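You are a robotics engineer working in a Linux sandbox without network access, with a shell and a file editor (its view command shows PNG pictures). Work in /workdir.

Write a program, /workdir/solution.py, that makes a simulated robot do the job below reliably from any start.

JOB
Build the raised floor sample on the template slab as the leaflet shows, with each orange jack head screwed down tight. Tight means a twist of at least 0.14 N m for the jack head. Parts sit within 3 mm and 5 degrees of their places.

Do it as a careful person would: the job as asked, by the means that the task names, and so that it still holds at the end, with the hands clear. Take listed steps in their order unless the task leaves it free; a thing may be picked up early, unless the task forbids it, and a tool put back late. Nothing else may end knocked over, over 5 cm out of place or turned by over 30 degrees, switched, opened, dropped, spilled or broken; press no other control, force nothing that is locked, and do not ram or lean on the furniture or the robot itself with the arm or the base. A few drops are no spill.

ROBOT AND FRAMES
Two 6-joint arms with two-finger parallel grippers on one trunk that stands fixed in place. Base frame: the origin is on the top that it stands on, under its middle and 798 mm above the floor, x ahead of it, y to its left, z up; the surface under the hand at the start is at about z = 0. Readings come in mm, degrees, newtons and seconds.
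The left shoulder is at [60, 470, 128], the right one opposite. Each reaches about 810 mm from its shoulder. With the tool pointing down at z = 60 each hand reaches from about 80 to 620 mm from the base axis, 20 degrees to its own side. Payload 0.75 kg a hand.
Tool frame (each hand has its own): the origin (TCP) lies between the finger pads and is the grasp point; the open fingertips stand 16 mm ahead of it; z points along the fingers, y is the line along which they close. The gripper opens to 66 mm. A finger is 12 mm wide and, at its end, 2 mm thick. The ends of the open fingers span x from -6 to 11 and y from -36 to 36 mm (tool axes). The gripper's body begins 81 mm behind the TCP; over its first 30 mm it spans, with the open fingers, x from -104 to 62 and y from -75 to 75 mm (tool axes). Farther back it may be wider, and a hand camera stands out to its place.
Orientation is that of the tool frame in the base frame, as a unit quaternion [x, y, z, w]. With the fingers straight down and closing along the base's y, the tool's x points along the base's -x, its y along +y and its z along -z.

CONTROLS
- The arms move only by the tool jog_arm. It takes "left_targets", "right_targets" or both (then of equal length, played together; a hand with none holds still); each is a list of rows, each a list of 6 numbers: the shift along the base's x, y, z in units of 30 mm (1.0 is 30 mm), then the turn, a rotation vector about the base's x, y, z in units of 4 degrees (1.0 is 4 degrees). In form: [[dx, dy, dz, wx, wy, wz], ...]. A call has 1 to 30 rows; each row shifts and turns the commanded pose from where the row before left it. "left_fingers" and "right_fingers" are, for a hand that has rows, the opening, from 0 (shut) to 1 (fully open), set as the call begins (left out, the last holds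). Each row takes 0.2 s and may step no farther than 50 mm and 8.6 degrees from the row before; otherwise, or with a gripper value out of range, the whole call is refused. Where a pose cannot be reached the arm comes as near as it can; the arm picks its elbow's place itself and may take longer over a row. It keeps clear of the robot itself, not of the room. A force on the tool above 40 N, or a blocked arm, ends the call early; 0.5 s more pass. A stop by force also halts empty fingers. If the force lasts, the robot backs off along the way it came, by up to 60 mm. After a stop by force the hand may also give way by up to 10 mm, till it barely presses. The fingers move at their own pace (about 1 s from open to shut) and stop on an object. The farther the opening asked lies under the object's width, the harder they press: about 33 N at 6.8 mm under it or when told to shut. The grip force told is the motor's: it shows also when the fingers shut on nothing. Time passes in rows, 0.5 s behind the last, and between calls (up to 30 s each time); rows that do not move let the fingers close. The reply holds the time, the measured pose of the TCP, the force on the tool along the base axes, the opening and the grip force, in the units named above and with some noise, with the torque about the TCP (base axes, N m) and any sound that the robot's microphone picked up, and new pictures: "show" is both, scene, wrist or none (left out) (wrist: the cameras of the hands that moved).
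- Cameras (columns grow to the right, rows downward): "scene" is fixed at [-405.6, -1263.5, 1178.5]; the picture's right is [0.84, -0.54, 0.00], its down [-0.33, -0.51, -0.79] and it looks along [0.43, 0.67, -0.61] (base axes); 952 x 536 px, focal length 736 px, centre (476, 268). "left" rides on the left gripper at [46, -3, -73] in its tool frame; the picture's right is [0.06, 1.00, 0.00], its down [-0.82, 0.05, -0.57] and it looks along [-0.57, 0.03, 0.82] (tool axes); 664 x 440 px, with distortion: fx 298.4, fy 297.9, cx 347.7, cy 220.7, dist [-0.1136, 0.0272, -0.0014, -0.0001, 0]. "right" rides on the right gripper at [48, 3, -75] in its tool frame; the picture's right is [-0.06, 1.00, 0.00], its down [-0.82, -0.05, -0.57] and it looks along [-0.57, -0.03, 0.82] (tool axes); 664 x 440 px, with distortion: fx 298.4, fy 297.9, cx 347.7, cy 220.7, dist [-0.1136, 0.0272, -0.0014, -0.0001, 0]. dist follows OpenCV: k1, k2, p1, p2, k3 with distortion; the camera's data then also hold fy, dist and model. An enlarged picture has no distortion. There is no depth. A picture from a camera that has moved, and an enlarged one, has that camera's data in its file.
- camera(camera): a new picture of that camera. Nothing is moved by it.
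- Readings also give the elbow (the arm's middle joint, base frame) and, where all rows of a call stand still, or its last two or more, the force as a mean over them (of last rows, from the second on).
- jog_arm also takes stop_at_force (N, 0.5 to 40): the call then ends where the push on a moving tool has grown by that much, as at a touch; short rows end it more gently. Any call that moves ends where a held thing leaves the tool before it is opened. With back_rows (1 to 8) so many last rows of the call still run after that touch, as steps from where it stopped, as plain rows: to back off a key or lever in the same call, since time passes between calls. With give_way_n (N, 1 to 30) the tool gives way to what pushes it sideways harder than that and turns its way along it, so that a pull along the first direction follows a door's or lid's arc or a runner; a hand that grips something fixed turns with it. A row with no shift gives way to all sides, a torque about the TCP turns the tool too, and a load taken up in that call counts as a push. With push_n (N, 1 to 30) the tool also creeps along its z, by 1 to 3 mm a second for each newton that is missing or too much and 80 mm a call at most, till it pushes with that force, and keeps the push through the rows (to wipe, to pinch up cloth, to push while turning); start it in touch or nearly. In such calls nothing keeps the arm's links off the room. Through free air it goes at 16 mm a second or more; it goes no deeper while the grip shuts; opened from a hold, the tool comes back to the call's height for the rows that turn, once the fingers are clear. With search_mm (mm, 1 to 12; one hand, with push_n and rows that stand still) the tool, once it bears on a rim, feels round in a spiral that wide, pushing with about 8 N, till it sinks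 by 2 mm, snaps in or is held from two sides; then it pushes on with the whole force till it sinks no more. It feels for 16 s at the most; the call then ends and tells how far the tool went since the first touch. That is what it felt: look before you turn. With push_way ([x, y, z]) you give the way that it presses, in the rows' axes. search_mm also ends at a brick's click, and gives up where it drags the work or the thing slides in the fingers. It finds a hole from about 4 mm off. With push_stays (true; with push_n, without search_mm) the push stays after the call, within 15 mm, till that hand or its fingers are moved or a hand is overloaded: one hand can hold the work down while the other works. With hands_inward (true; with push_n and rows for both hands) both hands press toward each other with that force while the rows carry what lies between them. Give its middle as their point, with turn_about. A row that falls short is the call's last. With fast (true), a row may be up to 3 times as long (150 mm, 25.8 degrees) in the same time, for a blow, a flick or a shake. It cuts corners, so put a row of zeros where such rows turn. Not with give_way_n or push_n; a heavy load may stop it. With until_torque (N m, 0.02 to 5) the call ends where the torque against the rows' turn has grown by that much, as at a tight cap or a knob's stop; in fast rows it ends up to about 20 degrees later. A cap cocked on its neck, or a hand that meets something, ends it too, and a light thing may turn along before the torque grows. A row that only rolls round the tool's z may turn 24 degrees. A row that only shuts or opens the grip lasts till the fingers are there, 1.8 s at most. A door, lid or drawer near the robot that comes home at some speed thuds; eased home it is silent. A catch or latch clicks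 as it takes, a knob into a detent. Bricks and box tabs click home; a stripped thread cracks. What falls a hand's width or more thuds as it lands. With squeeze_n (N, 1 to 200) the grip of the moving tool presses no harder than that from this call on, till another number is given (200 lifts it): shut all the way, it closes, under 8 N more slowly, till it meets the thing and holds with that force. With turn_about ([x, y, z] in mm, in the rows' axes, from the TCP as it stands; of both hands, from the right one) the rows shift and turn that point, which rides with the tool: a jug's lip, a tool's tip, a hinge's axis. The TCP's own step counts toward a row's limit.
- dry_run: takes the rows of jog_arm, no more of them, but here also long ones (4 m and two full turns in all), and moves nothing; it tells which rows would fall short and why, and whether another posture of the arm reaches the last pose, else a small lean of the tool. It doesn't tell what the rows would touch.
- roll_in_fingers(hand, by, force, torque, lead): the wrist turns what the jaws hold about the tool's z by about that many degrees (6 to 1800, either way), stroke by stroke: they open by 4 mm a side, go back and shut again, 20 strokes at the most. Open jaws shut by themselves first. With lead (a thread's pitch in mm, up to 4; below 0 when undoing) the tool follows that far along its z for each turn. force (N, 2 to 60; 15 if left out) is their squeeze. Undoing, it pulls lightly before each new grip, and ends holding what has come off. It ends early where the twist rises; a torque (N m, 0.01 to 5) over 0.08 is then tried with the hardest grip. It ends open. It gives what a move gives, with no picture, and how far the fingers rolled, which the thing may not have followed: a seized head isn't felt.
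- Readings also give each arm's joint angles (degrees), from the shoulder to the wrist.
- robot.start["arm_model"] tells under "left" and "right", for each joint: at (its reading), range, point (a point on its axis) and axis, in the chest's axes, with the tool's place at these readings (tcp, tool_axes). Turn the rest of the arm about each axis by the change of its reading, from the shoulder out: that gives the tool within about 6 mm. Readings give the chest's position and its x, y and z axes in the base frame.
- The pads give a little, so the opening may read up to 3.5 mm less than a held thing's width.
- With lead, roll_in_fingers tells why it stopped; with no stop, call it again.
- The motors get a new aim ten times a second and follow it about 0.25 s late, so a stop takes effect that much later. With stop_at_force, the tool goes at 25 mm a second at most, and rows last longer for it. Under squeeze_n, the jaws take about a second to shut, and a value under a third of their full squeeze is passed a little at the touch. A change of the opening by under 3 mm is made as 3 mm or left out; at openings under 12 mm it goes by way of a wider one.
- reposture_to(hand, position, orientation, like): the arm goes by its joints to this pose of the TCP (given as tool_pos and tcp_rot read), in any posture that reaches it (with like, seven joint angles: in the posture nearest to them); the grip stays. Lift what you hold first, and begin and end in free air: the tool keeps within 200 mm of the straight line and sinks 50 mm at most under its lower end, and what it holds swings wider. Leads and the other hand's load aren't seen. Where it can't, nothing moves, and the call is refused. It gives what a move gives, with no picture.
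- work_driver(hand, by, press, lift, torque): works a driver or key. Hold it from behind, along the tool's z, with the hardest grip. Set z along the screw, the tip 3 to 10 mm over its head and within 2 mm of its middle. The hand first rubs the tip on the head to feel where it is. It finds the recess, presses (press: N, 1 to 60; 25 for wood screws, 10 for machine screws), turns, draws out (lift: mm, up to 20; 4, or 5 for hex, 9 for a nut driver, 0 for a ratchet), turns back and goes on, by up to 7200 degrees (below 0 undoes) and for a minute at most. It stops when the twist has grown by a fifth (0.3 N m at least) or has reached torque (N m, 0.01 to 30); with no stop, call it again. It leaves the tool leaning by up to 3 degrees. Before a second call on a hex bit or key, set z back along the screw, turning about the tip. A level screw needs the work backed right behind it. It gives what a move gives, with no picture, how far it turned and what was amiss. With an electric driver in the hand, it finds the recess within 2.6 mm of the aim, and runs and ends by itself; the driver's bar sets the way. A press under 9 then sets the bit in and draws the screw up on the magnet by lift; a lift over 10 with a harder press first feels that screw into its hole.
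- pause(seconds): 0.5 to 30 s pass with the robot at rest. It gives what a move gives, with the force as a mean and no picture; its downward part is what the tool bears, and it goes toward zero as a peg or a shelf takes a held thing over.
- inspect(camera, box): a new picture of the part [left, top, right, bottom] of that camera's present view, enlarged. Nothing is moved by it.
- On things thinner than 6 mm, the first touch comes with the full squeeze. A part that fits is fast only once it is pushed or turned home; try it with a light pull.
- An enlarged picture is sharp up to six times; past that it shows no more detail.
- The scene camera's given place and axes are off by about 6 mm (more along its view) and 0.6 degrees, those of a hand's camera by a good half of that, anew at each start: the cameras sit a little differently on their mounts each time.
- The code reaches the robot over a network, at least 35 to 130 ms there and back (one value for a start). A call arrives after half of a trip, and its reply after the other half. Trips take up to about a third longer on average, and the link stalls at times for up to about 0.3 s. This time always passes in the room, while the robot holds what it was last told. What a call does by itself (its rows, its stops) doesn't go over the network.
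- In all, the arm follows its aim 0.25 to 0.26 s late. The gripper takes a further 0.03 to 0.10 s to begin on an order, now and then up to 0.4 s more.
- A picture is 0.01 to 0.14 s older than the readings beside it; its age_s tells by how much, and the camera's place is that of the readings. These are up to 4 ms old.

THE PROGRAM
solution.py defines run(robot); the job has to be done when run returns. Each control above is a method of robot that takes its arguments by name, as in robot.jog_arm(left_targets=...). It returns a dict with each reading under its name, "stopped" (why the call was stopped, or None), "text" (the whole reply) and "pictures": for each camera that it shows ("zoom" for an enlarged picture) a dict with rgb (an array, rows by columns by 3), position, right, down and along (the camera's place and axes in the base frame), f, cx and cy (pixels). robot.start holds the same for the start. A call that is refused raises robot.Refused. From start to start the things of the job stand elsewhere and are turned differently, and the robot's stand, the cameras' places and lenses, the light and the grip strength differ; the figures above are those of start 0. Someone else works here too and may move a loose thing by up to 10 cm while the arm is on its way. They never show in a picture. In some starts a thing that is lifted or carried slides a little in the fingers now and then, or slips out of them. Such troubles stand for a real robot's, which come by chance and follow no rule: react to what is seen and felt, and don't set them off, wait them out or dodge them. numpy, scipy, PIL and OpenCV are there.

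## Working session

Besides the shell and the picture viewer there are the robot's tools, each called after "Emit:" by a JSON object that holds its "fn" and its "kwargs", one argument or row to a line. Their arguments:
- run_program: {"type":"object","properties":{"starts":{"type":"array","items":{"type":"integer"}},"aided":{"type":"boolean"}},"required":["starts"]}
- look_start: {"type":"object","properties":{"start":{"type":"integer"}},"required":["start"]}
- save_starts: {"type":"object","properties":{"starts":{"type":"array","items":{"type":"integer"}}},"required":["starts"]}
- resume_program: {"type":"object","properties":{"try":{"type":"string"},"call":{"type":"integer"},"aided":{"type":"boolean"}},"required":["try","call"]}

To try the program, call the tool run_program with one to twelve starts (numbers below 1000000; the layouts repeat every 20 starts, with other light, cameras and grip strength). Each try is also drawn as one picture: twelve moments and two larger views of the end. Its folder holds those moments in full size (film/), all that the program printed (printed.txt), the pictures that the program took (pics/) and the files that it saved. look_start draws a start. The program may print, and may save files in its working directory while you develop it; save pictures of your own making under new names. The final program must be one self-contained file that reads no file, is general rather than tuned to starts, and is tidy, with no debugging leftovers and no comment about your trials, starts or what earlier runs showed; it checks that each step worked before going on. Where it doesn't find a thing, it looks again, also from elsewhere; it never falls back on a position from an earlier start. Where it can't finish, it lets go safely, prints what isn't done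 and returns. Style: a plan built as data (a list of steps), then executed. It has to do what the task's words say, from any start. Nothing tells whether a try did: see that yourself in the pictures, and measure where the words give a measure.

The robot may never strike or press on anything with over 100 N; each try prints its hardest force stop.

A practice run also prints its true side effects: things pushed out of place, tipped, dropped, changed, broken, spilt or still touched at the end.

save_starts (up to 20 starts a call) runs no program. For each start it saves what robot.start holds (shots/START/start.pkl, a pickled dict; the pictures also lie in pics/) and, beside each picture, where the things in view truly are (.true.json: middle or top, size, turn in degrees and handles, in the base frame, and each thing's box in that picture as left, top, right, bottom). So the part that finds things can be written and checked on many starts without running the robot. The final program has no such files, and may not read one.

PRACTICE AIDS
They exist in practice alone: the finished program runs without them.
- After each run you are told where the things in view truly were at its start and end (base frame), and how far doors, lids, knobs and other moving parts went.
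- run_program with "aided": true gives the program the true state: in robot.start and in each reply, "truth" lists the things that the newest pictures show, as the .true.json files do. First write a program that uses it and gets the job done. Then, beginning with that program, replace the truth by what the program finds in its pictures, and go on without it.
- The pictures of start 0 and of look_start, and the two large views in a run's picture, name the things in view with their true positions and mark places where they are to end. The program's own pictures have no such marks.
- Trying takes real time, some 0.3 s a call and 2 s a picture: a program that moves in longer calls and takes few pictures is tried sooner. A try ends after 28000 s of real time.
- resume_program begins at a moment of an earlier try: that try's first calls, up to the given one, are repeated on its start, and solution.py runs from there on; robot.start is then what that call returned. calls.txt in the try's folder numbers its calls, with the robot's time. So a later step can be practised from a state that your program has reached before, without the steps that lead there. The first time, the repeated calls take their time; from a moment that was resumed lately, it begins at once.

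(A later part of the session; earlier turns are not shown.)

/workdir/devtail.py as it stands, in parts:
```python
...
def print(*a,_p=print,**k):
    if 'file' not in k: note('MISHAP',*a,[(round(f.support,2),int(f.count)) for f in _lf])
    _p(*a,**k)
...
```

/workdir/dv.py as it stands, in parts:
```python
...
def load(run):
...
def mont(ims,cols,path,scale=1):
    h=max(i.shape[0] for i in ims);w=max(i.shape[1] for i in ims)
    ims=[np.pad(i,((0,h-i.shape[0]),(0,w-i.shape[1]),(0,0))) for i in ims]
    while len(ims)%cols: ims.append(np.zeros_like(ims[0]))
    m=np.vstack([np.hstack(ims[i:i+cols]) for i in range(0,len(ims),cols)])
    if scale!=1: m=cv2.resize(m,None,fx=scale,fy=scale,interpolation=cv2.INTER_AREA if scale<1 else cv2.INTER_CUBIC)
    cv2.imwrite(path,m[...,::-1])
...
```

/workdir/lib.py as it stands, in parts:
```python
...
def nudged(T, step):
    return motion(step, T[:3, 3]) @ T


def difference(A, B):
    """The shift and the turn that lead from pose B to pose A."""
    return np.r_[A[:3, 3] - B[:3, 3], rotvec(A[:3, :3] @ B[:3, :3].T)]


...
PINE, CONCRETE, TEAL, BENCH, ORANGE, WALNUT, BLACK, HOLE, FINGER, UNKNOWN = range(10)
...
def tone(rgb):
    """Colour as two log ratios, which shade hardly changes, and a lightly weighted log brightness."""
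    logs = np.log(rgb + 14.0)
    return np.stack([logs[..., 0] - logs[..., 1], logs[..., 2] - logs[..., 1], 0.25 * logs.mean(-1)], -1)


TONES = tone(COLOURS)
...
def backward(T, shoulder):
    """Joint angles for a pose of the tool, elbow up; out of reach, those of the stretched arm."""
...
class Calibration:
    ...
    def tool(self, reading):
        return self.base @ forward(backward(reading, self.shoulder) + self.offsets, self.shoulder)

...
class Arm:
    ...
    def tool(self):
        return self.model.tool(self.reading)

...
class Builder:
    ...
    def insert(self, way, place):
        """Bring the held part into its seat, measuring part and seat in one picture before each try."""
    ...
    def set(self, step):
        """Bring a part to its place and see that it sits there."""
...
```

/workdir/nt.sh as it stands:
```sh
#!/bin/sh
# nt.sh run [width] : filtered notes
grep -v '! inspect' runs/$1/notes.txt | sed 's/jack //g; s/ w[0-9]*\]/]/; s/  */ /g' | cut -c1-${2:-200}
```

```bash
cd /workdir && python3 - <<'E'
import dv,cv2
L,P=dv.load('runs/013_start20')
ims=[p['rgb'] for p in P if p['n'] in (48,50,52,55,57,59,196,202,204)]
dv.mont(ims,3,'v/a.png',0.9)
E
./nt.sh 013_start20 260 | awk '/STEP 7 /,0' | grep -v 'locate\|search head $\|search batten\|search floor\|has batten\|has floor' | awk '/way /,0' | head -150 | cut -c1-210
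```

```text
[309 t665] way 0.05 right [ 457.1 -471.9 9.9 56.4 -83.6] lean 0.0 0.0 yaw 0 59 grip [ 0. 0. 27.] leeway 51.0 52.56
[309 t665] righting 8.82 right lean 15.0 41.39
[311 t672] search head 0.57(0.66) [ 460. -492. 25.] t56 | 0.57(0.66) [ 460. -492. 25.] t56 | 0.57(0.66) [ 460. -492. 25.] t56
[315 t677] down [-0.3 1.5 -0.7 0.1 0.3 0.3] F 1.8
[317 t680] took 50.8 32.5
[317 t680] set_down
[317 t680] setting_down 8.67 (array([ 466.8, -416.8, 8. , 0. , -45.8]), 41.43221771434858)
[329 t693] lower 0.27 0.7,1.8,18.4,0.3:1 0.3,1.6,16.0,0.5:1 -1.3,0.3,11.6,0.2:1 -1.7,0.3,9.5,0.3:1 -0.2,0.3,7.9,0.3:1 -0.0,0.4,6.3,0.2:1 0.3,0.5,4.3,0.2:1 -0.3,0.4,2.3,-0.1:0 -0.0,-0.1,1.1,-0.1:1 0.5,-0.1,0.4,-
[334 t700] search head 0.83(0.78) [ 466. -417. 35.] t0 | 0.45(0.44) [ 528. -219. 33.] t0
[336 t705] search head 0.80(0.74) [ 467. -417. 33.] t0
[338 t712] search head 0.79(0.76) [ 467. -417. 33.] t0
[345 t732] search head 0.61(0.68) [440. 417. 21.] t0 | 0.48(0.49) [530. 33. 35.] t0
[345 t732] has head [ 466.4 -417. 9.8 0.4 0. ]
[345 t732] has head [439.8 417.4 -3.8 0.5 0. ]
[351 t752] search head 0.67(0.74) [440. 417. 20.] t0 | 0.50(0.51) [530. 32. 34.] t0
[355 t764] search head 0.49(0.52) [521. 13. 33.] t2
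[362 t785] search head 0.83(0.78) [ 466. -417. 35.] t0
[364 t791] search head 0.80(0.74) [ 467. -417. 34.] t0
[366 t798] search head 0.79(0.77) [ 467. -417. 34.] t0
[368 t804] search head 0.46(0.46) [ 528. -220. 32.] t0
[370 t810] search head 0.55(0.69) [ 468. -419. 32.] t137
[372 t817] search head 0.68(0.77) [ 466. -417. 35.] t0
[374 t823] search head 0.81(0.77) [ 468. -418. 33.] t0
[374 t823] has head [ 465.8 -417.3 10. 0.6 -0. ]
[374 t823] has head [440.1 417.1 -4.5 0.4 0. ]
[374 t823] way 0.04 right [ 465.8 -417.3 10. 0.6 -0. ] lean 0.63 0.0 yaw 0 59 grip [ 0. 0. 27.] leeway 47.15 52.56
[376 t829] search head 0.83(0.79) [ 467. -417. 36.] t1 | 0.83(0.78) [ 467. -417. 36.] t1
[380 t834] down [-0.4 -1.5 -0.6 0. 0. -0.2] F 1.9
[382 t837] took 50.8 32.4
[384 t841] refit head 0.67 [ 0.1 0.3 -1.3 0.2 0.3 -0. ]
[384 t841] held [ 0.3 0. -1.3 0.4 -0. 0. ] w 50.8
[399 t853] lower 0.13 0.2,0.2,21.1,-0.2:1 0.8,-0.1,19.5,-0.3:0 -1.3,-0.3,16.4,0.0:1 -1.1,0.1,13.7,0.1:0 -0.9,0.2,12.3,0.1:1 -0.7,0.4,12.2,0.2:1 -0.8,0.3,11.9,0.2:1 0.2,-0.1,10.0,0.2:2 0.4,0.3,6.0,-0.1:-0 0.7,0.
[403 t857] refit head 0.79 [-0.1 -1.6 0.2 -1.6 0. 0. ]
[403 t857] refit head 0.79 [-0.6 -1.9 -0.1 -1.8 -0. 0. ]
[403 t857] measured head [-60.2 -96.3 26.9 1.7 59.8]
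[403 t857] STEP 8 screw head at (-60, -95)
[405 t859] refit head 0.79 [ 0.1 -0.5 0.3 -0.8 0.4 0. ]
[405 t859] measured head [-60.4 -96.6 27.2 2.5 59.8]
[409 t863] down [ 1.5 0.4 0.3 -0. -0.2 0. ] F 0.9
[410 t929] ! roll_in_fingers None {'fingers rolled': 1060.0, 'strokes': 7}
[413 t935] refit head 0.79 [-0.3 -1.1 0.8 -1.3 -0.4 0. ]
[413 t935] refit head 0.79 [-0.3 -1.2 -5.1 -1.3 -0.5 0. ]
[413 t935] refit head 0.79 [ -0.3 -1.3 -11.1 -1.3 -0.6 0. ]
[413 t935] measured head [-60.2 -96.4 15.1 1.3 59.8]
[413 t935] MISHAP screw head at (-60, -95): the head isn't down tight [(0.79, 68), (0.79, 71)]
[417 t940] refit head 0.79 [-0.1 -0.1 0.3 -0.7 -0. 0. ]
[417 t940] measured head [-60.3 -96.8 15.4 2. 59.8]
[421 t944] down [ 0.6 0.6 -0.5 -0.1 -0.1 -0.1] F 1.4
[422 t958] ! roll_in_fingers the twist at the wrist rose to the torque asked for {'fingers rolled': 25.0, 'strokes': 2}
[425 t962] refit head 0.78 [ 0. -1.2 0.6 -1.2 -0.1 -0. ]
[425 t962] refit head 0.78 [-0.2 -1.5 -5.2 -1.5 -0. 0. ]
[425 t962] refit head 0.78 [ -0.3 -1.6 -11.3 -1.8 0.2 0. ]
[425 t962] measured head [-60.5 -96.7 15.5 1.8 59.8]
[425 t962] STEP 9 set head at (60, 95)
[438 t998] search head 0.64(0.71) [440. 417. 20.] t0 | 0.51(0.52) [530. 32. 34.] t0
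[438 t998] has head [439.4 417.1 -4.6 0.5 0. ]
[444 t1017] search head 0.50(0.51) [531. 32. 34.] t0 | 0.49(0.52) [440. 417. 21.] t0
[448 t1030] search head 0.50(0.64) [523. 10. 32.] t136
[461 t1069] search head 0.46(0.46) [ 528. -220. 33.] t0
[467 t1088] MISHAP set head at (60, 95): no head is found [(0.09, 5), (0.08, 3)]
[482 t1130] search head 0.65(0.71) [440. 417. 21.] t0 | 0.50(0.51) [530. 33. 34.] t0
[482 t1130] has head [439.7 416.9 -4.5 0.4 0. ]
[488 t1149] search head 0.63(0.69) [440. 417. 21.] t0 | 0.50(0.51) [530. 33. 35.] t0
[490 t1155] search head 0.50(0.53) [ 525. -185. 34.] t0
[492 t1161] search head 0.49(0.52) [522. 14. 34.] t1
[505 t1197] search head 0.46(0.45) [ 528. -219. 32.] t1
[511 t1214] has head [439.6 416.9 -4.2 0.6 0. ]
[511 t1214] way 0.4 left [439.6 416.9 -4.2 0.6 0. ] lean 0.56 0.0 yaw -60 -121 grip [ 0. 0. 27.] leeway 40.91 25.58
[514 t1222] search head 0.58(0.63) [440. 417. 23.] t2 | 0.57(0.62) [440. 416. 23.] t2
[518 t1227] down [-0.3 0.9 0.7 0. -0. 0.1] F 1.4
[520 t1230] took 49.0 33.1
[522 t1234] refit head 0.62 [ 1.5 3.3 3.1 4.1 -1.4 0. ]
[522 t1234] held [-3.6 -0.5 3.1 -0.9 4.3 0.2] w 49.0
[528 t1239] lower 6.66 2.4,-5.1,8.1,0.4:1 1.8,-4.1,7.7,-0.1:3 0.9,-2.7,7.0,-0.1:4 1.0,-2.7,6.9,-0.2:4 1.1,-2.8,6.8,-0.2:6 1.3,-3.0,6.7,-0.2:8
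[531 t1242] refit head 0.6 [-0.2 -0.3 -0.2 -0.1 0.1 -0. ]
[531 t1242] held [ 0.3 0. -0.2 -0.1 -0.1 -0. ] w 49.0
[534 t1245] lower 6.81 1.1,-3.7,21.0,0.0:-2 1.8,-4.4,9.0,0.3:-1 1.2,-3.2,6.8,0.1:4
[537 t1248] refit head 0.61 [-0. -0.1 -0. -0.1 0. 0. ]
[537 t1248] held [ 0.1 0. -0. 0. -0.1 -0. ] w 49.0
[544 t1254] lower 7.08 1.8,-3.9,17.6,0.3:-2 3.0,-4.6,7.3,0.5:4 3.2,-4.8,7.2,0.5:5 3.4,-5.1,7.2,0.5:4 3.6,-5.4,7.2,0.5:4 3.9,-5.7,7.2,0.5:6 4.1,-5.9,7.1,0.6:9
[547 t1257] refit head 0.64 [ 0.1 0.4 0.3 0.5 -0.2 -0. ]
[547 t1257] held [-0.4 -0.1 0.3 -0.1 0.5 0. ] w 49.0
[554 t1263] lower 7.14 1.2,-3.7,18.6,0.3:-2 2.6,-6.0,11.5,0.5:1 1.4,-3.4,7.5,-0.0:3 1.3,-3.1,7.4,0.0:4 1.3,-3.1,7.3,0.0:5 1.4,-3.1,7.1,0.2:6 1.6,-3.3,7.1,0.2:7
[555 t1265] MISHAP set head at (60, 95): the head doesn't go into its seat [(0.69, 145)]
[555 t1265] set_down
[555 t1265] setting_down 1.55 (array([476. , 213.1, 8. , 0. , -45.8]), 4.459962632048985)
[562 t1274] lower 2.15 2.7,-4.7,12.9,0.1:0 1.2,-1.8,8.0,0.3:1 -0.9,-1.3,4.5,0.2:0 -0.3,0.3,2.5,0.2:1 0.6,-0.1,2.6,0.1:1 0.6,-0.1,2.2,0.1:6
[567 t1280] search head 0.80(0.82) [477. 209. 36.] t0
[569 t1286] search head 0.76(0.74) [478. 210. 33.] t0
[571 t1293] search head 0.76(0.73) [477. 208. 33.] t0 | 0.51(0.53) [531. 31. 34.] t0
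[578 t1314] has head [476.7 209.1 10.7 0.9 0. ]
[586 t1339] search head 0.47(0.46) [ 528. -219. 32.] t0
[588 t1345] search head 0.49(0.52) [521. 5. 34.] t1
[595 t1366] search head 0.83(0.82) [476. 209. 35.] t0 | 0.46(0.44) [530. 19. 36.] t1
[597 t1372] search head 0.77(0.76) [478. 210. 33.] t0
[599 t1379] search head 0.75(0.73) [478. 207. 34.] t0 | 0.50(0.52) [531. 30. 34.] t0
[601 t1385] search head 0.78(0.77) [476. 209. 34.] t0 | 0.50(0.53) [ 525. -186. 34.] t0
[603 t1391] search head 0.49(0.52) [522. 13. 33.] t1
[607 t1404] search head 0.71(0.73) [477. 209. 33.] t0
[607 t1404] has head [476.2 208.7 9.9 0.6 0. ]
[607 t1404] way 0.25 left [476.2 208.7 9.9 0.6 0. ] lean 0.57 0.0 yaw -30 -121 grip [ 0. 0. 27.] leeway 37.22 25.0
[609 t1410] search head 0.80(0.78) [477. 209. 35.] t0 | 0.80(0.78) [477. 209. 35.] t1
[613 t1414] down [ 0.1 1. -0.1 0.1 -0.1 0. ] F 2.2
[615 t1418] took 50.2 33.1
[617 t1422] refit head 0.62 [ 0.7 1.6 0. 1.6 -1.3 0. ]
[617 t1422] held [-1.7 -0.2 0. 0.3 2. 0.1] w 50.2
[622 t1426] lower 6.99 2.0,-6.0,30.0,0.2:-3 1.7,-6.3,15.4,0.3:1 0.5,-4.4,7.1,0.3:3 0.4,-4.3,7.1,0.3:2 0.7,-4.5,7.0,0.3:6
[625 t1429] refit head 0.64 [ 0.2 0.1 0.2 0.3 -0.3 0. ]
[625 t1429] held [-0.2 0.1 0.3 0.1 0.4 0. ] w 49.9
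[633 t1436] lower 6.75 -0.2,-6.7,14.7,0.3:-2 1.1,-7.8,7.8,0.4:2 0.8,-6.7,7.6,0.1:4 0.3,-5.8,7.2,-0.1:4 0.2,-5.4,7.1,-0.1:5 0.2,-5.4,7.0,-0.1:7 0.3,-5.4,6.9,-0.0:8 0.3,-5.4,6.7,-0.0:9
[636 t1439] refit head 0.63 [ 0. 0.1 0.1 0.1 -0.1 0. ]
[636 t1439] held [-0.1 -0. 0.1 0. 0.1 0. ] w 49.9
[644 t1447] lower 7.2 -1.2,-5.6,13.7,0.3:-3 -0.0,-7.2,8.2,0.4:3 -0.0,-6.7,8.0,-0.2:4 -0.4,-5.9,7.6,-0.2:4 -0.5,-5.4,7.4,-0.2:6 -0.4,-5.2,7.3,-0.2:7 -0.3,-5.1,7.3,-0.2:6 -0.2,-5.1,7.2,-0.2:9
[647 t1449] refit head 0.62 [-0. -0.1 0. -0.1 -0.1 -0. ]
[647 t1449] held [ 0.1 0. 0. 0.1 -0. -0. ] w 49.9
[654 t1456] lower 7.16 -1.1,-8.2,24.2,0.2:-2 0.7,-7.8,11.7,0.4:0 0.0,-6.7,7.5,0.4:4 0.1,-6.5,7.5,0.0:5 -0.1,-6.3,7.3,-0.1:6 0.0,-6.2,7.3,-0.1:4 0.1,-6.4,7.2,-0.1:8
[655 t1458] MISHAP set head at (60, 95): the head doesn't go into its seat [(0.72, 163)]
[655 t1458] set_down
[655 t1458] setting_down 1.5 (array([476. , 213.1, 8. , 0. , -45.8]), 2.288537218479263)
[664 t1468] lower 2.27 -0.1,-6.8,20.7,0.4:-1 0.8,-7.1,13.2,0.4:1 0.7,-4.3,9.4,0.2:2 -0.7,-2.3,6.1,0.1:1 -0.6,-2.2,5.1,0.1:1 0.6,-0.7,4.3,0.2:2 0.4,0.1,2.6,0.2:2 0.5,0.0,2.3,-0.4:10
[669 t1475] search head 0.81(0.83) [476. 210. 35.] t0
[671 t1480] search head 0.76(0.75) [476. 210. 34.] t0
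[673 t1487] search head 0.76(0.73) [476. 209. 33.] t0 | 0.50(0.52) [530. 32. 34.] t0
[680 t1509] has head [475.6 209.8 10.3 0.3 0. ]
[697 t1561] search head 0.81(0.82) [476. 210. 35.] t0
[699 t1567] search head 0.74(0.75) [476. 210. 34.] t0
[701 t1574] search head 0.77(0.74) [476. 209. 34.] t0 | 0.51(0.52) [529. 32. 35.] t0
[703 t1581] search head 0.77(0.76) [476. 209. 35.] t0 | 0.50(0.53) [ 526. -188. 34.] t0
[705 t1588] search head 0.49(0.52) [522. 13. 33.] t1
[709 t1601] search head 0.72(0.72) [477. 211. 33.] t0
[709 t1601] has head [475.6 209.5 10.2 0.8 0. ]
[709 t1601] way 0.25 left [475.6 209.5 10.2 0.8 0. ] lean 0.84 0.0 yaw -30 -121 grip [ 0. 0. 27.] leeway 37.55 25.21
[711 t1608] search head 0.81(0.80) [476. 209. 35.] t0 | 0.81(0.80) [476. 209. 35.] t1
[715 t1612] down [-1.2 -0. 0.6 0.1 0.3 -0.1] F 1.2
[717 t1616] took 51.5 32.7
[719 t1619] refit head 0.61 [ 0.1 0.2 -0.3 2.3 -1.5 -0. ]
[719 t1619] held [-0.3 -0. -0.3 0.1 2.7 0.1] w 51.1
[722 t1623] lower 7.34 0.7,-8.4,27.1,0.5:-1 1.1,-8.6,11.8,0.4:-0 -0.1,-7.5,7.3,0.1:4
[725 t1625] refit head 0.63 [-0.1 0.1 -0. 0.2 0.2 -0. ]
[725 t1625] held [ 0. -0.1 -0. -0.3 0.1 0. ] w 51.1
[733 t1633] lower 7.07 -0.4,-7.6,16.3,0.4:-2 0.2,-8.1,7.4,0.5:4 0.4,-8.4,7.3,0.5:6 0.9,-9.0,7.6,0.5:6 0.3,-8.4,7.3,0.3:6 0.3,-8.2,7.3,0.2:6 0.4,-8.3,7.2,0.2:9 0.5,-8.4,7.1,0.2:10
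[736 t1635] refit head 0.62 [ 0. -0.1 -0.1 -0.1 -0.1 0. ]
[736 t1635] held [ 0.1 0.1 -0.1 0.1 -0. -0. ] w 51.1
[741 t1640] lower 7.12 0.3,-7.3,15.5,0.3:-3 1.0,-7.9,7.6,0.5:4 0.2,-6.5,7.2,0.1:4 0.1,-6.4,7.1,0.1:5 0.2,-6.5,7.1,0.1:8
[744 t1643] refit head 0.62 [ 0.1 0. 0. 0.1 -0.1 0. ]
[744 t1643] held [-0. 0.1 0. 0.1 0.1 0. ] w 51.1
[753 t1651] lower 6.95 0.5,-7.0,14.1,0.5:-2 0.9,-7.7,7.5,0.5:2 0.5,-7.3,7.1,0.1:5 0.5,-7.2,7.1,0.2:5 0.6,-6.8,7.3,0.1:6 0.7,-6.9,7.2,0.1:8 0.7,-6.9,7.2,0.1:8 0.7,-6.9,7.1,0.1:9 0.7,-7.0,6.9,0.1:11
[754 t1653] MISHAP set head at (60, 95): the head doesn't go into its seat [(0.7, 168)]
[754 t1653] set_down
[754 t1653] setting_down 1.51 (array([476. , 213.1, 8. , 0. , -45.8]), 2.802195847766285)
```

View /workdir/v/a.png

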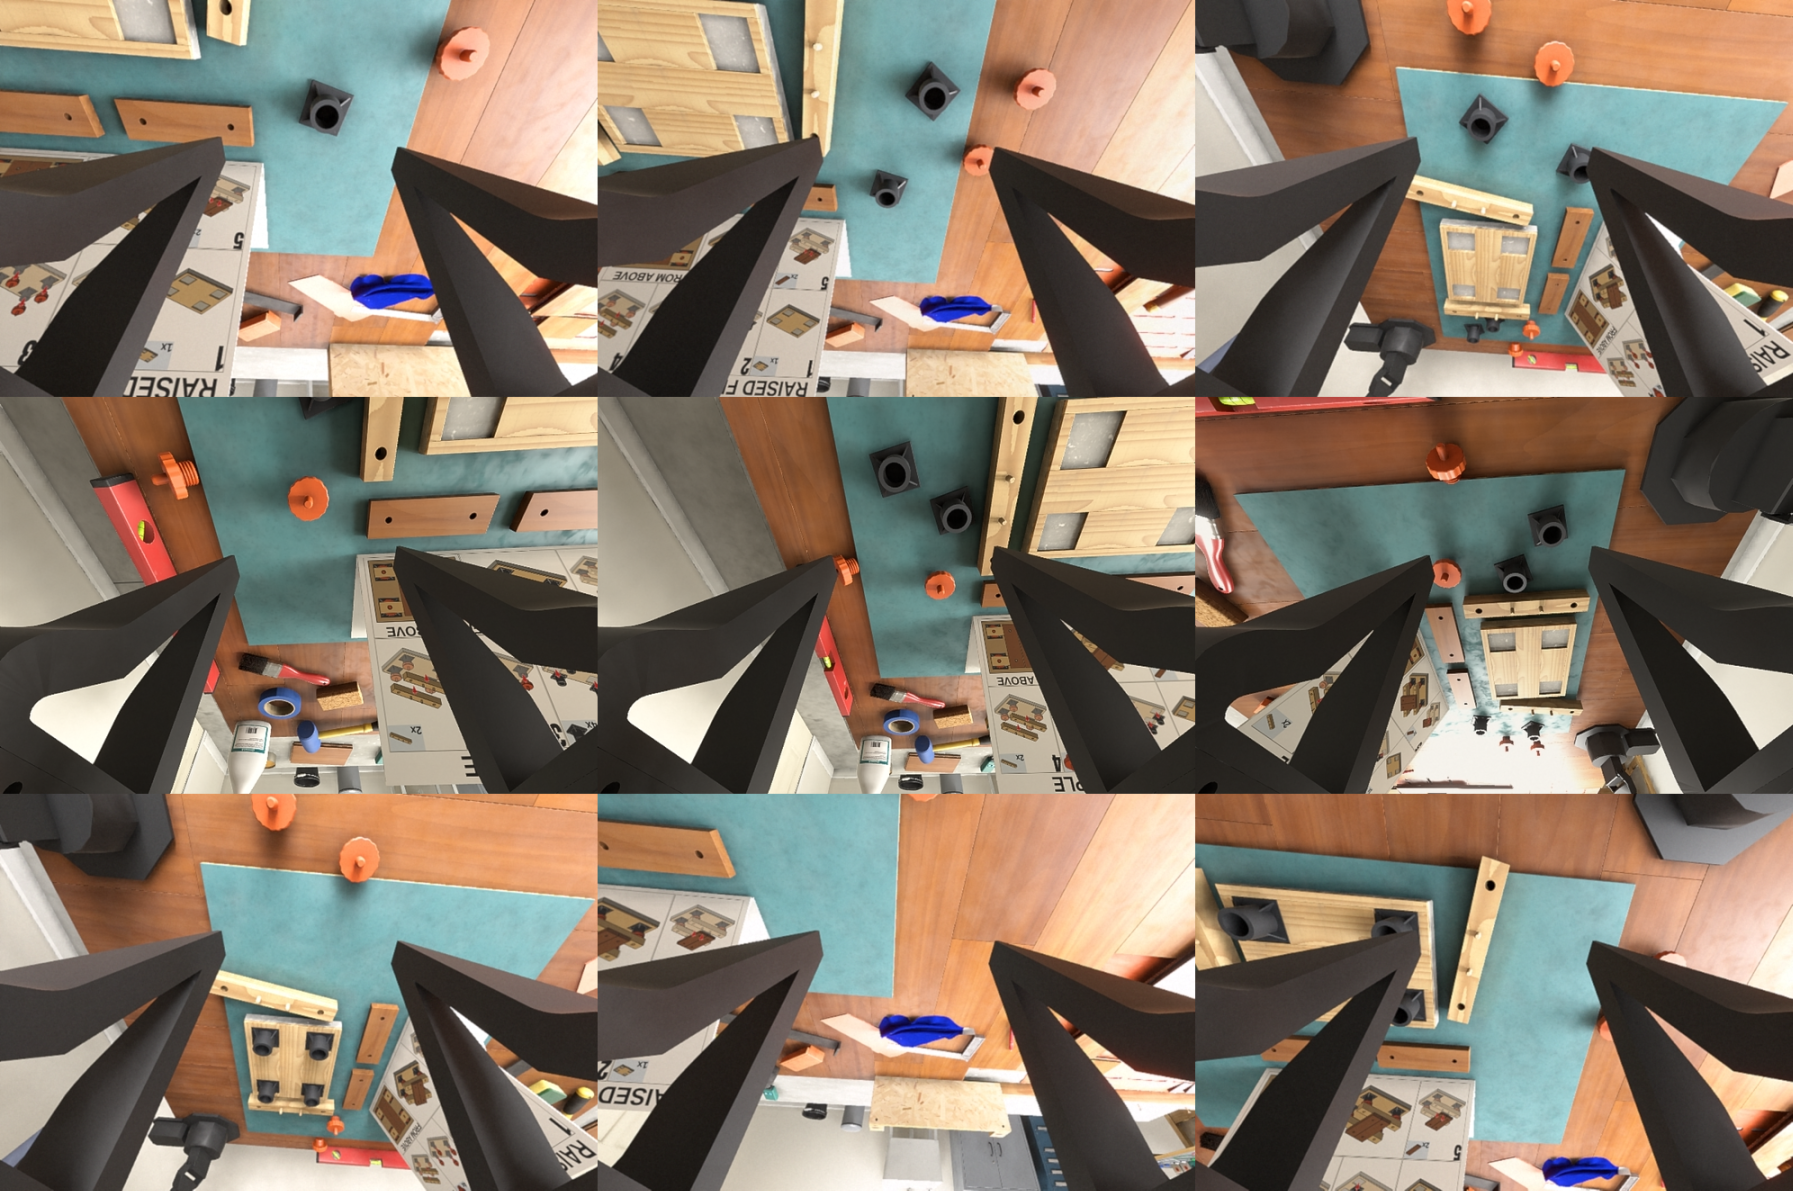

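```bash
cd /workdir && python3 - <<'E'
import dv,cv2,numpy as np,json,glob
from lib import *
np.set_printoptions(suppress=True,precision=2,linewidth=200)
L,P=dv.load('runs/013_start20')
g={p['n']:p['rgb'] for p in P}
print(g[48].shape)
for n,pts in ((48,[(505,45),(530,70),(560,60),(520,120),(560,20)]),(50,[(480,90),(495,110),(530,100),(470,150),(470,50)]),(52,[(390,60),(430,50),(305,10),(345,20)]),(55,[(200,90),(190,130),(345,110)])):
    for x,y in pts:
        c=g[n][y-2:y+3,x-2:x+3].reshape(-1,3).mean(0);print(n,(x,y),c.round(),tone(c),'hue',round((c[0]-c[1])/(c[0]-c[2]),2))
print(TONES[ORANGE],TONES[BENCH])
for s in range(20):
    T=[]
    for f in glob.glob(f'shots/{s}/**/*.true.json',recursive=True):
        j=json.load(open(f)); T+= j if isinstance(j,list) else j.get('things',[])
    seen=set();o=[]
    for t in T:
        m=tuple(np.round(t.get('middle',t.get('top'))).astype(int))
        if m in seen: continue
        seen.add(m)
        if 'slab' in t['name']: o.insert(0,'c%d'%m[1])
        elif 'jack' in t['name']: o.append('%s%d,%d,%d'%(t['name'][5].upper(),*m))
    print(s,' '.join(o))
E
./nt.sh 013_start20 260 | grep '^\S* \S* cal'; ./nt.sh 013_start24 260 | grep '^\S* \S* cal'
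```

```text
(441, 664, 3)
48 (505, 45) [254. 175. 142.] [ 0.35 -0.2   1.32] hue 0.7
48 (530, 70) [254. 207. 182.] [ 0.19 -0.12  1.36] hue 0.65
48 (560, 60) [252. 193. 161.] [ 0.25 -0.17  1.34] hue 0.64
48 (520, 120) [247. 187. 153.] [ 0.26 -0.18  1.33] hue 0.64
48 (560, 20) [241. 175. 137.] [ 0.3  -0.22  1.32] hue 0.64
50 (480, 90) [246. 153. 119.] [ 0.44 -0.23  1.3 ] hue 0.73
50 (495, 110) [250. 189. 163.] [ 0.26 -0.14  1.34] hue 0.7
50 (530, 100) [219. 168. 146.] [ 0.25 -0.13  1.31] hue 0.7
50 (470, 150) [227. 161. 122.] [ 0.32 -0.25  1.3 ] hue 0.62
50 (470, 50) [194. 135.  99.] [ 0.34 -0.27  1.26] hue 0.62
52 (390, 60) [255. 149.  94.] [ 0.5  -0.41  1.28] hue 0.66
52 (430, 50) [210. 137.  90.] [ 0.39 -0.38  1.26] hue 0.61
52 (305, 10) [240. 123.  67.] [ 0.62 -0.52  1.24] hue 0.68
52 (345, 20) [210. 138.  87.] [ 0.39 -0.41  1.25] hue 0.59
55 (200, 90) [255. 164. 113.] [ 0.41 -0.34  1.3 ] hue 0.64
55 (190, 130) [148.  83.  45.] [ 0.51 -0.49  1.15] hue 0.63
55 (345, 110) [204.  91.  45.] [ 0.73 -0.58  1.18] hue 0.71
[ 0.84 -0.61  1.17] [ 0.49 -0.47  1.14]
[46 t67] cal right [-0. -0.3 -0.1 -2.4 -0.2 4.8 0.6 0.2 -0.8 -0.1 0.4 -0. -1.9 -2.1 0.3 0.1 -0. 0.1] chi 14.31 slab [352.3 -35.1 35. 0. -0.8]
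[46 t67] cal left [-0. 0.2 -0.1 -0.5 0.4 2.5 16. -0.1 -0.4 0.1 -0.1 -0.7 -0.6 0.7 7.6 -0.1 0.2 0.2] chi 18.41 slab [352.3 -35.1 35. 0. -0.8]
[37 t57] cal right [-0. -0.4 0.3 1.4 1. 5.9 0.5 -0.2 -0.1 0.1 0.3 0. -1.1 -1.6 -2.3 -0. 0. 0.1] chi 19.34 slab [336.4 -27.5 35. 0. 0.7]
[37 t57] cal left [ 0. -1.2 0.2 -4.2 -2.2 8.2 -23. 0.9 0.8 0.9 0.7 2.2 -2.5 2.3 0.4 -0.2 -0.1 0.1] chi 94.19 slab [336.4 -27.5 35. 0. 0.7]AttributeError: 'NoneType' object has no attribute 'rint'

The above exception was the direct cause of the following exception:

Traceback (most recent call last):
  File "<stdin>", line 17, in <module>
TypeError: loop of ufunc does not support argument 0 of type NoneType which has no callable rint method
```

```bash
cd /workdir && python3 - <<'E'
import numpy as np,json,glob
for s in range(20):
    T=[]
    for f in glob.glob(f'shots/{s}/**/*.true.json',recursive=True):
        j=json.load(open(f)); T+= j if isinstance(j,list) else j.get('things',[])
    seen=set();o=[]
    for t in T:
        m=t.get('middle') or t.get('top')
        if m is None: continue
        m=tuple(np.round(m).astype(int))
        if m in seen: continue
        seen.add(m)
        if 'slab' in t['name']: o.insert(0,'c%d'%m[1])
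        elif 'jack' in t['name']: o.append('%s%d,%d,%d'%(t['name'][5].upper(),*m))
        elif 'batten' in t['name'] and m[0]!=350 or 'floorb' in t['name'] and m[0]!=530: o.append('%s%d,%d,%d'%(t['name'][:3],*m))
    print(s,' '.join(sorted(o)))
E
./nt.sh 013_start24 260 | awk '/STEP 0/,/STEP 1 /'
```

```text
0 
1 
2 
3 
4 
5 
6 
7 
8 
9 
10 
11 
12 
13 
14 
15 
16 
17 
18 
19 
[0 t0] STEP 0 gauge slab
[4 t6] slab right 0.41 49
[7 t9] slab right 0.75 77
[9 t12] fingers 0.47 [-3.3 0.8 1.2]
[10 t12] slab right 0.7 165
[12 t16] slab right 0.68 70
[14 t20] slab right 0.68 115
[16 t24] slab right 0.72 101
[18 t26] slab right 0.61 87
[20 t29] slab right 0.63 114
[24 t36] slab left 0.73 66
[26 t40] fingers 0.59 [1.7 2.2 1.2]
[27 t40] slab left 0.69 168
[29 t44] slab left 0.78 89
[31 t48] slab left 0.75 114
[33 t52] slab left 0.78 117
[35 t54] slab left 0.67 120
[37 t57] slab left 0.64 110
[37 t57] cal right [-0. -0.4 0.3 1.4 1. 5.9 0.5 -0.2 -0.1 0.1 0.3 0. -1.1 -1.6 -2.3 -0. 0. 0.1] chi 19.34 slab [336.4 -27.5 35. 0. 0.7]
[37 t57] cal left [ 0. -1.2 0.2 -4.2 -2.2 8.2 -23. 0.9 0.8 0.9 0.7 2.2 -2.5 2.3 0.4 -0.2 -0.1 0.1] chi 94.19 slab [336.4 -27.5 35. 0. 0.7]
[37 t57] STEP 1 set foot at (60, 95)
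```

```bash
cd /workdir && ls shots/0 shots/0/* | head; head -c 600 $(find shots/0 -name '*.true.json' | head -1); grep -n 'true' t21.py mock.py | head -5
```

```text
shots/0/start.pkl

shots/0:
pics
start.pkl

shots/0/pics:
000_left.json
000_left.png
000_left.true.json
{"time_s": 0.0, "things": [{"name": "jack foot", "centre": [501.0, 271.0, 29.0], "size": [60.0, 60.0, 40.0], "yaw": -16.0, "tilt": 0, "foot_top_z": [9.0, 49.0], "box": [441, 198, 459, 220]}, {"name": "jack foot", "centre": [371.0, -293.0, 29.0], "size": [60.0, 60.0, 40.0], "yaw": 107.0, "tilt": 0, "foot_top_z": [9.0, 49.0], "box": [514, 326, 550, 357]}, {"name": "jack foot", "centre": [328.0, 334.0, 29.0], "size": [60.0, 60.0, 40.0], "yaw": 144.0, "tilt": 0, "foot_top_z": [9.0, 49.0], "box": [378, 205, 402, 227]}, {"name": "jack foot", "centre": [309.0, -379.0, 29.0], "size": [60.0, 60.0, 40.0mock.py:10:        t=json.load(open('/workdir/shots/%d/pics/000_scene.true.json'%n));t=t if isinstance(t,list) else t['things']
```

```bash
cd /workdir && python3 - <<'E'
import numpy as np,json,glob
for s in range(20):
    T=[]
    for f in glob.glob(f'shots/{s}/**/*.true.json',recursive=True):
        T+=json.load(open(f))['things']
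    seen=set();o=[]
    for t in T:
        m=t.get('centre')
        if m is None: continue
        m=tuple(np.round(m).astype(int))
        if m in seen: continue
        seen.add(m)
        if 'slab' in t['name']: c=m[1]
    for t in T:
        m=t.get('centre')
        if m is None: continue
        m=tuple(np.round(m).astype(int))
        if m not in seen: continue
        seen.remove(m)
        if 'jack' in t['name']: o.append('%s%d,%d%s'%(t['name'][5].upper(),m[0],m[1]-c,'' if m[2] in(29,35) and not t['tilt'] else '(z%d t%d)'%(m[2],t['tilt'])))
        elif 'batten' in t['name'] and m[0]!=350 or 'floorb' in t['name'] and m[0]!=530: o.append('%s%d,%d,%d'%(t['name'][:3],m[0],m[1]-c,m[2]))
    print(s,'c',c,' '.join(sorted(o)))
E
```

```text
0 c -30 F309,-349 F328,364 F371,-263 F501,301 H310,506(z26 t0) H425,454(z26 t0) H459,-456(z25 t57) H493,-284 pin306,205,31
1 c -30 F285,-285 F285,285 F501,345 F545,-333 H280,-410 H305,490(z26 t0) H382,256 H411,-276
2 c -30 F377,270 F386,361 F395,-337 F524,-285 H282,401 H316,-341 H489,-427 H513,368 dri527,195,17
3 c -30 F329,-306 F459,-283 F470,378 F504,290 H290,-463(z25 t57) H346,392 H368,309 H495,-376 pin303,-194,31
4 c -30 F269,-287 F285,285 F368,-263 F478,281 H320,-381 H400,292 H507,378 H513,-340
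5 c -30 F305,-399 F379,501(z20 t0) F445,-424 F537,290 H288,-297 H405,308 H519,376 H553,-290 pin302,-200,31
6 c -30 F307,314 F317,420 F405,-313 F515,-331 H272,-275 H306,-393 H494,389 H527,264 pin286,-174,31
7 c 20 F281,-275 F298,301 F512,407 F523,-298 H312,403 H328,-423 H417,-278 H496,285
8 c -30 F281,296 F307,-303 F315,498(z20 t0) F499,-360 H322,-427 H397,-260 H486,423 H519,273 pin307,207,31
9 c -30 F293,280 F322,-281 F439,-414 F503,476(z20 t0) H298,-417 H303,395 H491,292 H529,-305
10 c -30 F269,-303 F433,-345 F491,288 F499,409 H291,-422 H302,302 H367,501(z26 t0) H409,-460(z25 t57)
11 c -30 F306,-277 F370,469(z25 t9) F480,-302 F529,311 H293,328 H330,-421 H450,-417 H492,426
12 c -80 F266,-323 F418,-326 F490,273 F530,356 H279,-429 H323,403 H444,380 H523,-359
13 c -130 F284,-336 F323,356 F415,-285 F436,489(z20 t0) H292,453(z26 t0) H339,-428 H490,-341 H527,353
14 c -30 F285,285 F316,-338 F530,340 F550,-290 H325,-469(z25 t56) H370,280 H406,425 H423,-416
15 c -30 F281,-363 F315,295 F384,-279 F512,381 H348,518(z26 t0) H367,-420 H423,267 H492,-402 dri522,-93,17
16 c -30 F267,-322 F281,477(z20 t0) F312,288 F510,-376 H367,-370 H428,-272 H444,387 H502,482(z26 t0)
17 c -130 F299,484(z20 t0) F428,-293 F494,-393 F531,486(z20 t0) H288,-268 H333,-402 H336,305 H507,390 dri531,-138,17
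18 c -30 F363,284 F463,291 F499,-285 F500,-383 H297,-313 H297,-410 H375,457(z25 t56) H449,417
19 c -30 F273,-309 F294,476(z20 t0) F300,374 F523,-350 H297,-426 H502,-262 H503,313 H511,403
```

```bash
cd /workdir && cat > t31.py <<'E'
import pickle,numpy as np,dv,sys
from lib import *
np.set_printoptions(suppress=True,precision=2,linewidth=220)
run,h,a,b=sys.argv[1],sys.argv[2],int(sys.argv[3]),int(sys.argv[4])
L=pickle.load(open(f'runs/{run}/log.pkl','rb'));sh=np.array([60,470 if h=='left' else -470,128.])
aim=dv.tool(L[0][3],h);pq=pc=None
for i,name,k,d,p in L:
    if h+'_tool_pos' not in d: continue
    T=dv.tool(d,h)
    for r in k.get(h+'_targets',[]): aim=nudged(aim,np.array(r)*[30,30,30,4,4,4])
    if d.get('stopped') or name!='jog_arm' or any('out of reach' in x for x in d): aim=T
    q=backward(T,sh);j=np.array(d[h+'_joint angles'])
    jc=np.r_[j[0]*(-1 if h=='left' else 1),j[1],j[3],j[4:]]
    c=backward(aim,sh)
    if a<=i<=b and pq is not None: print(i,len(k.get(h+'_targets',[])),'dcmd',(jc-pj)[:3],'dq',(q-pq)[:5],'lag',(c-q)[:5],'xyz',difference(T,aim)[:3].round(1),(c-jc)[:3].round(1))
    pq=q;pj=jc
E
python3 t31.py 013_start20 left 615 648; echo;  python3 t31.py 013_start22 left 67 83
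```

```text
615 5 dcmd [-0.1  0.  -3.2] dq [-0.05  0.04 -3.25 -1.1   4.8 ] lag [ 0.28 -1.96 -0.73 -0.16  0.81] xyz [ -3.7   0.2 -20. ] [ 0.3 -2.1 -0.6]
616 16 dcmd [-17.3  11.3 -31.8] dq [-17.32  11.33 -31.91   0.29  19.68] lag [-0.06 -1.65  2.01  0.59 -1.08] xyz [ 0.7 -3.1 -5. ] [-0.1 -1.7  2. ]
618 1 dcmd [ 0.5  0.  -1.3] dq [ 0.5   0.06 -1.38 -1.57  1.6 ] lag [ 0.01 -1.6   1.22  0.35 -0.75] xyz [-0.2 -1.8 -8.7] [ 0.  -1.6  1.1]
619 4 dcmd [0.  0.2 2.5] dq [-0.    0.01  2.77 -0.11 -2.76] lag [ 0.01 -1.65  1.57  0.46 -1.07] xyz [-0.4 -2.1 -7.3] [ 0.  -1.8  1.7]
620 1 dcmd [-0.1 -1.4  4.1] dq [-0.09 -1.32  3.96  0.33 -3.4 ] lag [-0.05 -2.1   1.16  0.66 -0.57] xyz [ -0.4  -2.3 -13.6] [-0.  -2.2  1.2]
621 1 dcmd [ 0.  -0.1  0.1] dq [-0.04 -0.17  0.3   0.09 -0.27] lag [-0.02 -1.9   1.18  0.57 -0.66] xyz [ -0.5  -2.2 -11.6] [-0.  -2.1  1.4]
622 1 dcmd [0.  0.  0.1] dq [ 0.02 -0.01  0.04 -0.02 -0.14] lag [-0.04 -1.86  1.47  0.59 -0.88] xyz [-0.2 -2.4 -9.7] [-0.  -2.1  1.6]
623 5 dcmd [  0.    4.1 -14. ] dq [  0.07   4.17 -13.96  -1.07  11.83] lag [ 0.05 -1.1   0.26  0.44 -0.11] xyz [-1.2 -1.7 -9. ] [ 0.1 -1.2  0.5]
624 2 dcmd [ 0.1 -1.1  8.4] dq [ 0.08 -1.09  8.29  0.04 -7.18] lag [ 0.06 -3.5   2.4   0.9  -1.32] xyz [ -1.1  -4.4 -20.3] [ 0.1 -3.6  2.5]
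626 1 dcmd [ 0.  -0.2 -0.8] dq [ 0.02 -0.27 -0.74 -0.03  1.49] lag [ 0.08 -2.97  0.73  0.77 -0.4 ] xyz [ -2.3  -2.5 -24. ] [ 0.1 -3.2  0.9]
627 4 dcmd [ 0.1 -0.5  2.2] dq [ 0.   -0.46  2.13  0.07 -2.61] lag [ 0.07 -2.53  1.7   0.7  -0.86] xyz [ -1.   -3.6 -14.9] [ 0.  -2.7  1.8]
628 1 dcmd [-0.1 -2.   3.7] dq [-0.07 -1.92  3.5   0.31 -3.13] lag [-0.02 -2.57  2.08  1.03 -1.04] xyz [ -0.5  -4.6 -13.1] [-0.  -2.6  2. ]
629 1 dcmd [-0.2 -1.2  2. ] dq [-0.13 -1.24  2.3   0.4  -2.06] lag [ 0.02 -2.39  2.04  1.12 -0.8 ] xyz [ -0.4  -5.8 -11.5] [ 0.1 -2.5  2.2]
630 1 dcmd [ 0.  -0.2  0.4] dq [-0.06 -0.14  0.26  0.23 -0.16] lag [ 0.09 -2.21  2.1   0.9  -0.99] xyz [-0.5 -5.4 -9.6] [ 0.1 -2.3  2.1]
631 1 dcmd [0.  0.  0.1] dq [ 0.01 -0.1   0.21 -0.02 -0.22] lag [ 0.08 -2.06  2.19  0.92 -1.12] xyz [-0.5 -5.4 -7.7] [ 0.1 -2.2  2.3]
632 1 dcmd [ 0.  -0.4  0.7] dq [ 0.03 -0.3   0.55 -0.06 -0.59] lag [ 0.05 -1.72  1.94  0.98 -0.87] xyz [-0.4 -5.4 -5.8] [ 0.1 -1.8  1.9]
633 1 dcmd [ 0.  -0.1  0.2] dq [-0.03 -0.12  0.23  0.09 -0.25] lag [ 0.08 -1.55  2.    0.88 -0.97] xyz [-0.4 -5.3 -3.9] [ 0.1 -1.6  2. ]
634 5 dcmd [  0.    4.3 -14.2] dq [  0.03   4.33 -14.33  -1.12  12.27] lag [ 0.09 -1.83  1.69  0.51 -1.04] xyz [-0.9 -3.  -8.5] [ 0.1 -1.9  1.6]
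635 2 dcmd [ 0.3 -0.4  7. ] dq [ 0.25 -0.46  7.22 -0.01 -5.57] lag [ 0.14 -2.85  1.21  0.67 -0.58] xyz [ -1.9  -3.3 -20.4] [ 0.1 -3.   1.3]
637 1 dcmd [ 0.  -0.1 -0.9] dq [ 0.03 -0.05 -0.92 -0.01  1.56] lag [ 0.1  -2.52 -0.28  0.73  0.14] xyz [ -3.4  -1.5 -25. ] [ 0.1 -2.6 -0.2]
638 4 dcmd [ 0.  -0.3  1.7] dq [-0.04 -0.35  1.66  0.07 -2.26] lag [ 0.14 -2.18  1.14  0.66 -0.67] xyz [ -2.1  -3.  -14.5] [ 0.1 -2.3  1.2]
639 1 dcmd [-0.1 -1.6  3. ] dq [ 0.   -1.65  3.    0.08 -2.86] lag [ 0.05 -2.36  1.77  1.2  -1.02] xyz [ -2.1  -4.6 -12.7] [ 0.1 -2.5  1.8]
640 1 dcmd [-0.2 -1.1  1.9] dq [-0.31 -1.07  1.95  0.89 -1.76] lag [ 0.28 -2.29  1.97  0.9  -1.07] xyz [ -2.5  -5.9 -11.1] [ 0.3 -2.4  2.1]
641 1 dcmd [-0.1 -0.5  0.9] dq [-0.04 -0.47  0.88  0.16 -0.79] lag [ 0.43 -2.35  2.4   0.87 -1.28] xyz [-2.8 -7.5 -9.3] [ 0.5 -2.4  2.5]
642 1 dcmd [ 0.  -0.2  0.5] dq [-0.01 -0.14  0.28  0.09 -0.27] lag [ 0.44 -2.15  2.43  0.77 -1.36] xyz [-2.7 -7.3 -7.4] [ 0.5 -2.2  2.3]
643 1 dcmd [ 0.  -0.1  0.1] dq [ 0.02 -0.11  0.19 -0.02 -0.2 ] lag [ 0.42 -2.    2.53  0.79 -1.51] xyz [-2.6 -7.2 -5.4] [ 0.5 -2.   2.5]
644 1 dcmd [ 0.  -0.2  0.4] dq [-0.02 -0.21  0.39  0.07 -0.43] lag [ 0.44 -1.74  2.43  0.72 -1.42] xyz [-2.5 -7.2 -3.5] [ 0.5 -1.8  2.4]
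645 5 dcmd [  0.2   3.5 -12.9] dq [  0.14   3.37 -12.56  -0.85  10.96] lag [-0.02 -0.93  0.03  0.25  0.22] xyz [ 0.1 -1.2 -8.6] [-0.  -1.1  0.3]
646 2 dcmd [0.  0.  5.6] dq [ 0.04  0.15  5.28 -0.36 -4.19] lag [ 0.37 -2.36  1.15  0.41 -0.44] xyz [ -2.6  -4.5 -16.2] [ 0.4 -2.4  1.1]
648 1 dcmd [ 0.   0.  -2.3] dq [-0.01 -0.07 -2.21  0.04  2.51] lag [ 0.33 -1.9   0.63  0.57 -0.23] xyz [ -3.2  -4.1 -14.5] [ 0.3 -2.   0.7]

67 5 dcmd [ 0.6 -2.7 -1.5] dq [ 0.6  -2.79 -1.39 -1.32  6.3 ] lag [ 65.32 -19.03  14.8    0.04   2.08] xyz [  45.9 -374.5  -46.4] [ 65.3 -19.2  14.9]
68 10 dcmd [-13.9  25.4 -46.9] dq [-13.87  25.46 -46.89   0.34  20.26] lag [ 44.14 -47.51  62.24   0.46 -15.75] xyz [  50.3 -378.2  -36. ] [ 44.1 -47.6  62.3]
70 2 dcmd [0.  0.4 0.5] dq [ 0.    0.31  0.49  0.01 -0.91] lag [ 43.99 -47.03  62.31   0.58 -15.97] xyz [  50.3 -378.5  -34.7] [ 44.  -47.2  62.4]
71 1 dcmd [0.  0.2 0.2] dq [ 0.01  0.22  0.25  0.28 -0.9 ] lag [ 43.74 -47.1   62.31   0.44 -16.1 ] xyz [  50.2 -378.1  -36.1] [ 43.7 -47.3  62.4]
72 1 dcmd [0.  0.3 0. ] dq [ 0.02  0.36 -0.01  0.31  0.03] lag [ 43.51 -47.37  62.66   0.33 -16.93] xyz [  50.  -376.5  -37.3] [ 43.5 -47.5  62.8]
73 1 dcmd [-0.1  0.1  0.3] dq [-0.14  0.11  0.16  0.41 -0.91] lag [ 43.45 -47.49  62.92  -0.15 -16.85] xyz [  51.3 -376.9  -37.1] [ 43.4 -47.6  62.9]
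74 1 dcmd [-0.1  0.   0.5] dq [-0.08 -0.05  0.69 -0.01 -0.52] lag [ 43.48 -47.43  62.65  -0.13 -16.79] xyz [  50.8 -376.4  -38.2] [ 43.5 -47.6  62.8]
75 1 dcmd [0.  0.  0.1] dq [ 0.    0.11 -0.04  0.01 -0.18] lag [ 43.43 -47.39  62.95  -0.17 -17.11] xyz [  51.1 -376.5  -37. ] [ 43.4 -47.4  63. ]
76 1 dcmd [0.  0.  0.2] dq [-0.05 -0.19  0.53  0.04 -0.69] lag [ 43.46 -47.09  62.73  -0.2  -16.88] xyz [  51.3 -376.8  -36.1] [ 43.4 -47.3  63.1]
77 1 dcmd [0.  0.1 0.4] dq [-0.    0.07  0.31  0.   -0.37] lag [ 43.42 -46.95  62.62  -0.08 -16.82] xyz [  51.3 -376.9  -36.3] [ 43.4 -47.2  62.9]
78 1 dcmd [0.  0.  0.3] dq [ 0.01  0.07  0.23  0.   -0.3 ] lag [ 43.37 -46.8   62.58   0.05 -16.83] xyz [  51.4 -377.   -36. ] [ 43.3 -47.   62.8]
79 1 dcmd [0.  0.2 0.1] dq [ 0.02  0.34 -0.05 -0.03  0.06] lag [ 43.35 -46.95  62.86   0.09 -17.3 ] xyz [  51.2 -376.7  -36.9] [ 43.3 -47.   62.9]
80 1 dcmd [0.  0.2 0. ] dq [-0.04  0.16  0.09  0.09 -0.02] lag [ 43.39 -46.93  62.99  -0.   -17.7 ] xyz [  50.8 -376.3  -36.9] [ 43.3 -47.   63.1]
81 1 dcmd [0. 0. 0.] dq [ 0.03  0.01  0.02 -0.1  -0.16] lag [ 43.36 -46.75  63.2    0.11 -17.95] xyz [  51.1 -376.6  -35.1] [ 43.3 -46.8  63.3]
82 1 dcmd [0.  0.1 0.1] dq [-0.01  0.09 -0.04  0.01 -0.16] lag [ 43.37 -46.64  63.46   0.1  -18.21] xyz [  51.5 -377.1  -33.7] [ 43.3 -46.7  63.5]
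83 1 dcmd [0. 0. 0.] dq [-0.   -0.05  0.13  0.01 -0.2 ] lag [ 43.37 -46.39  63.55   0.1  -18.42] xyz [  51.6 -377.2  -31.9] [ 43.3 -46.5  63.7]
```

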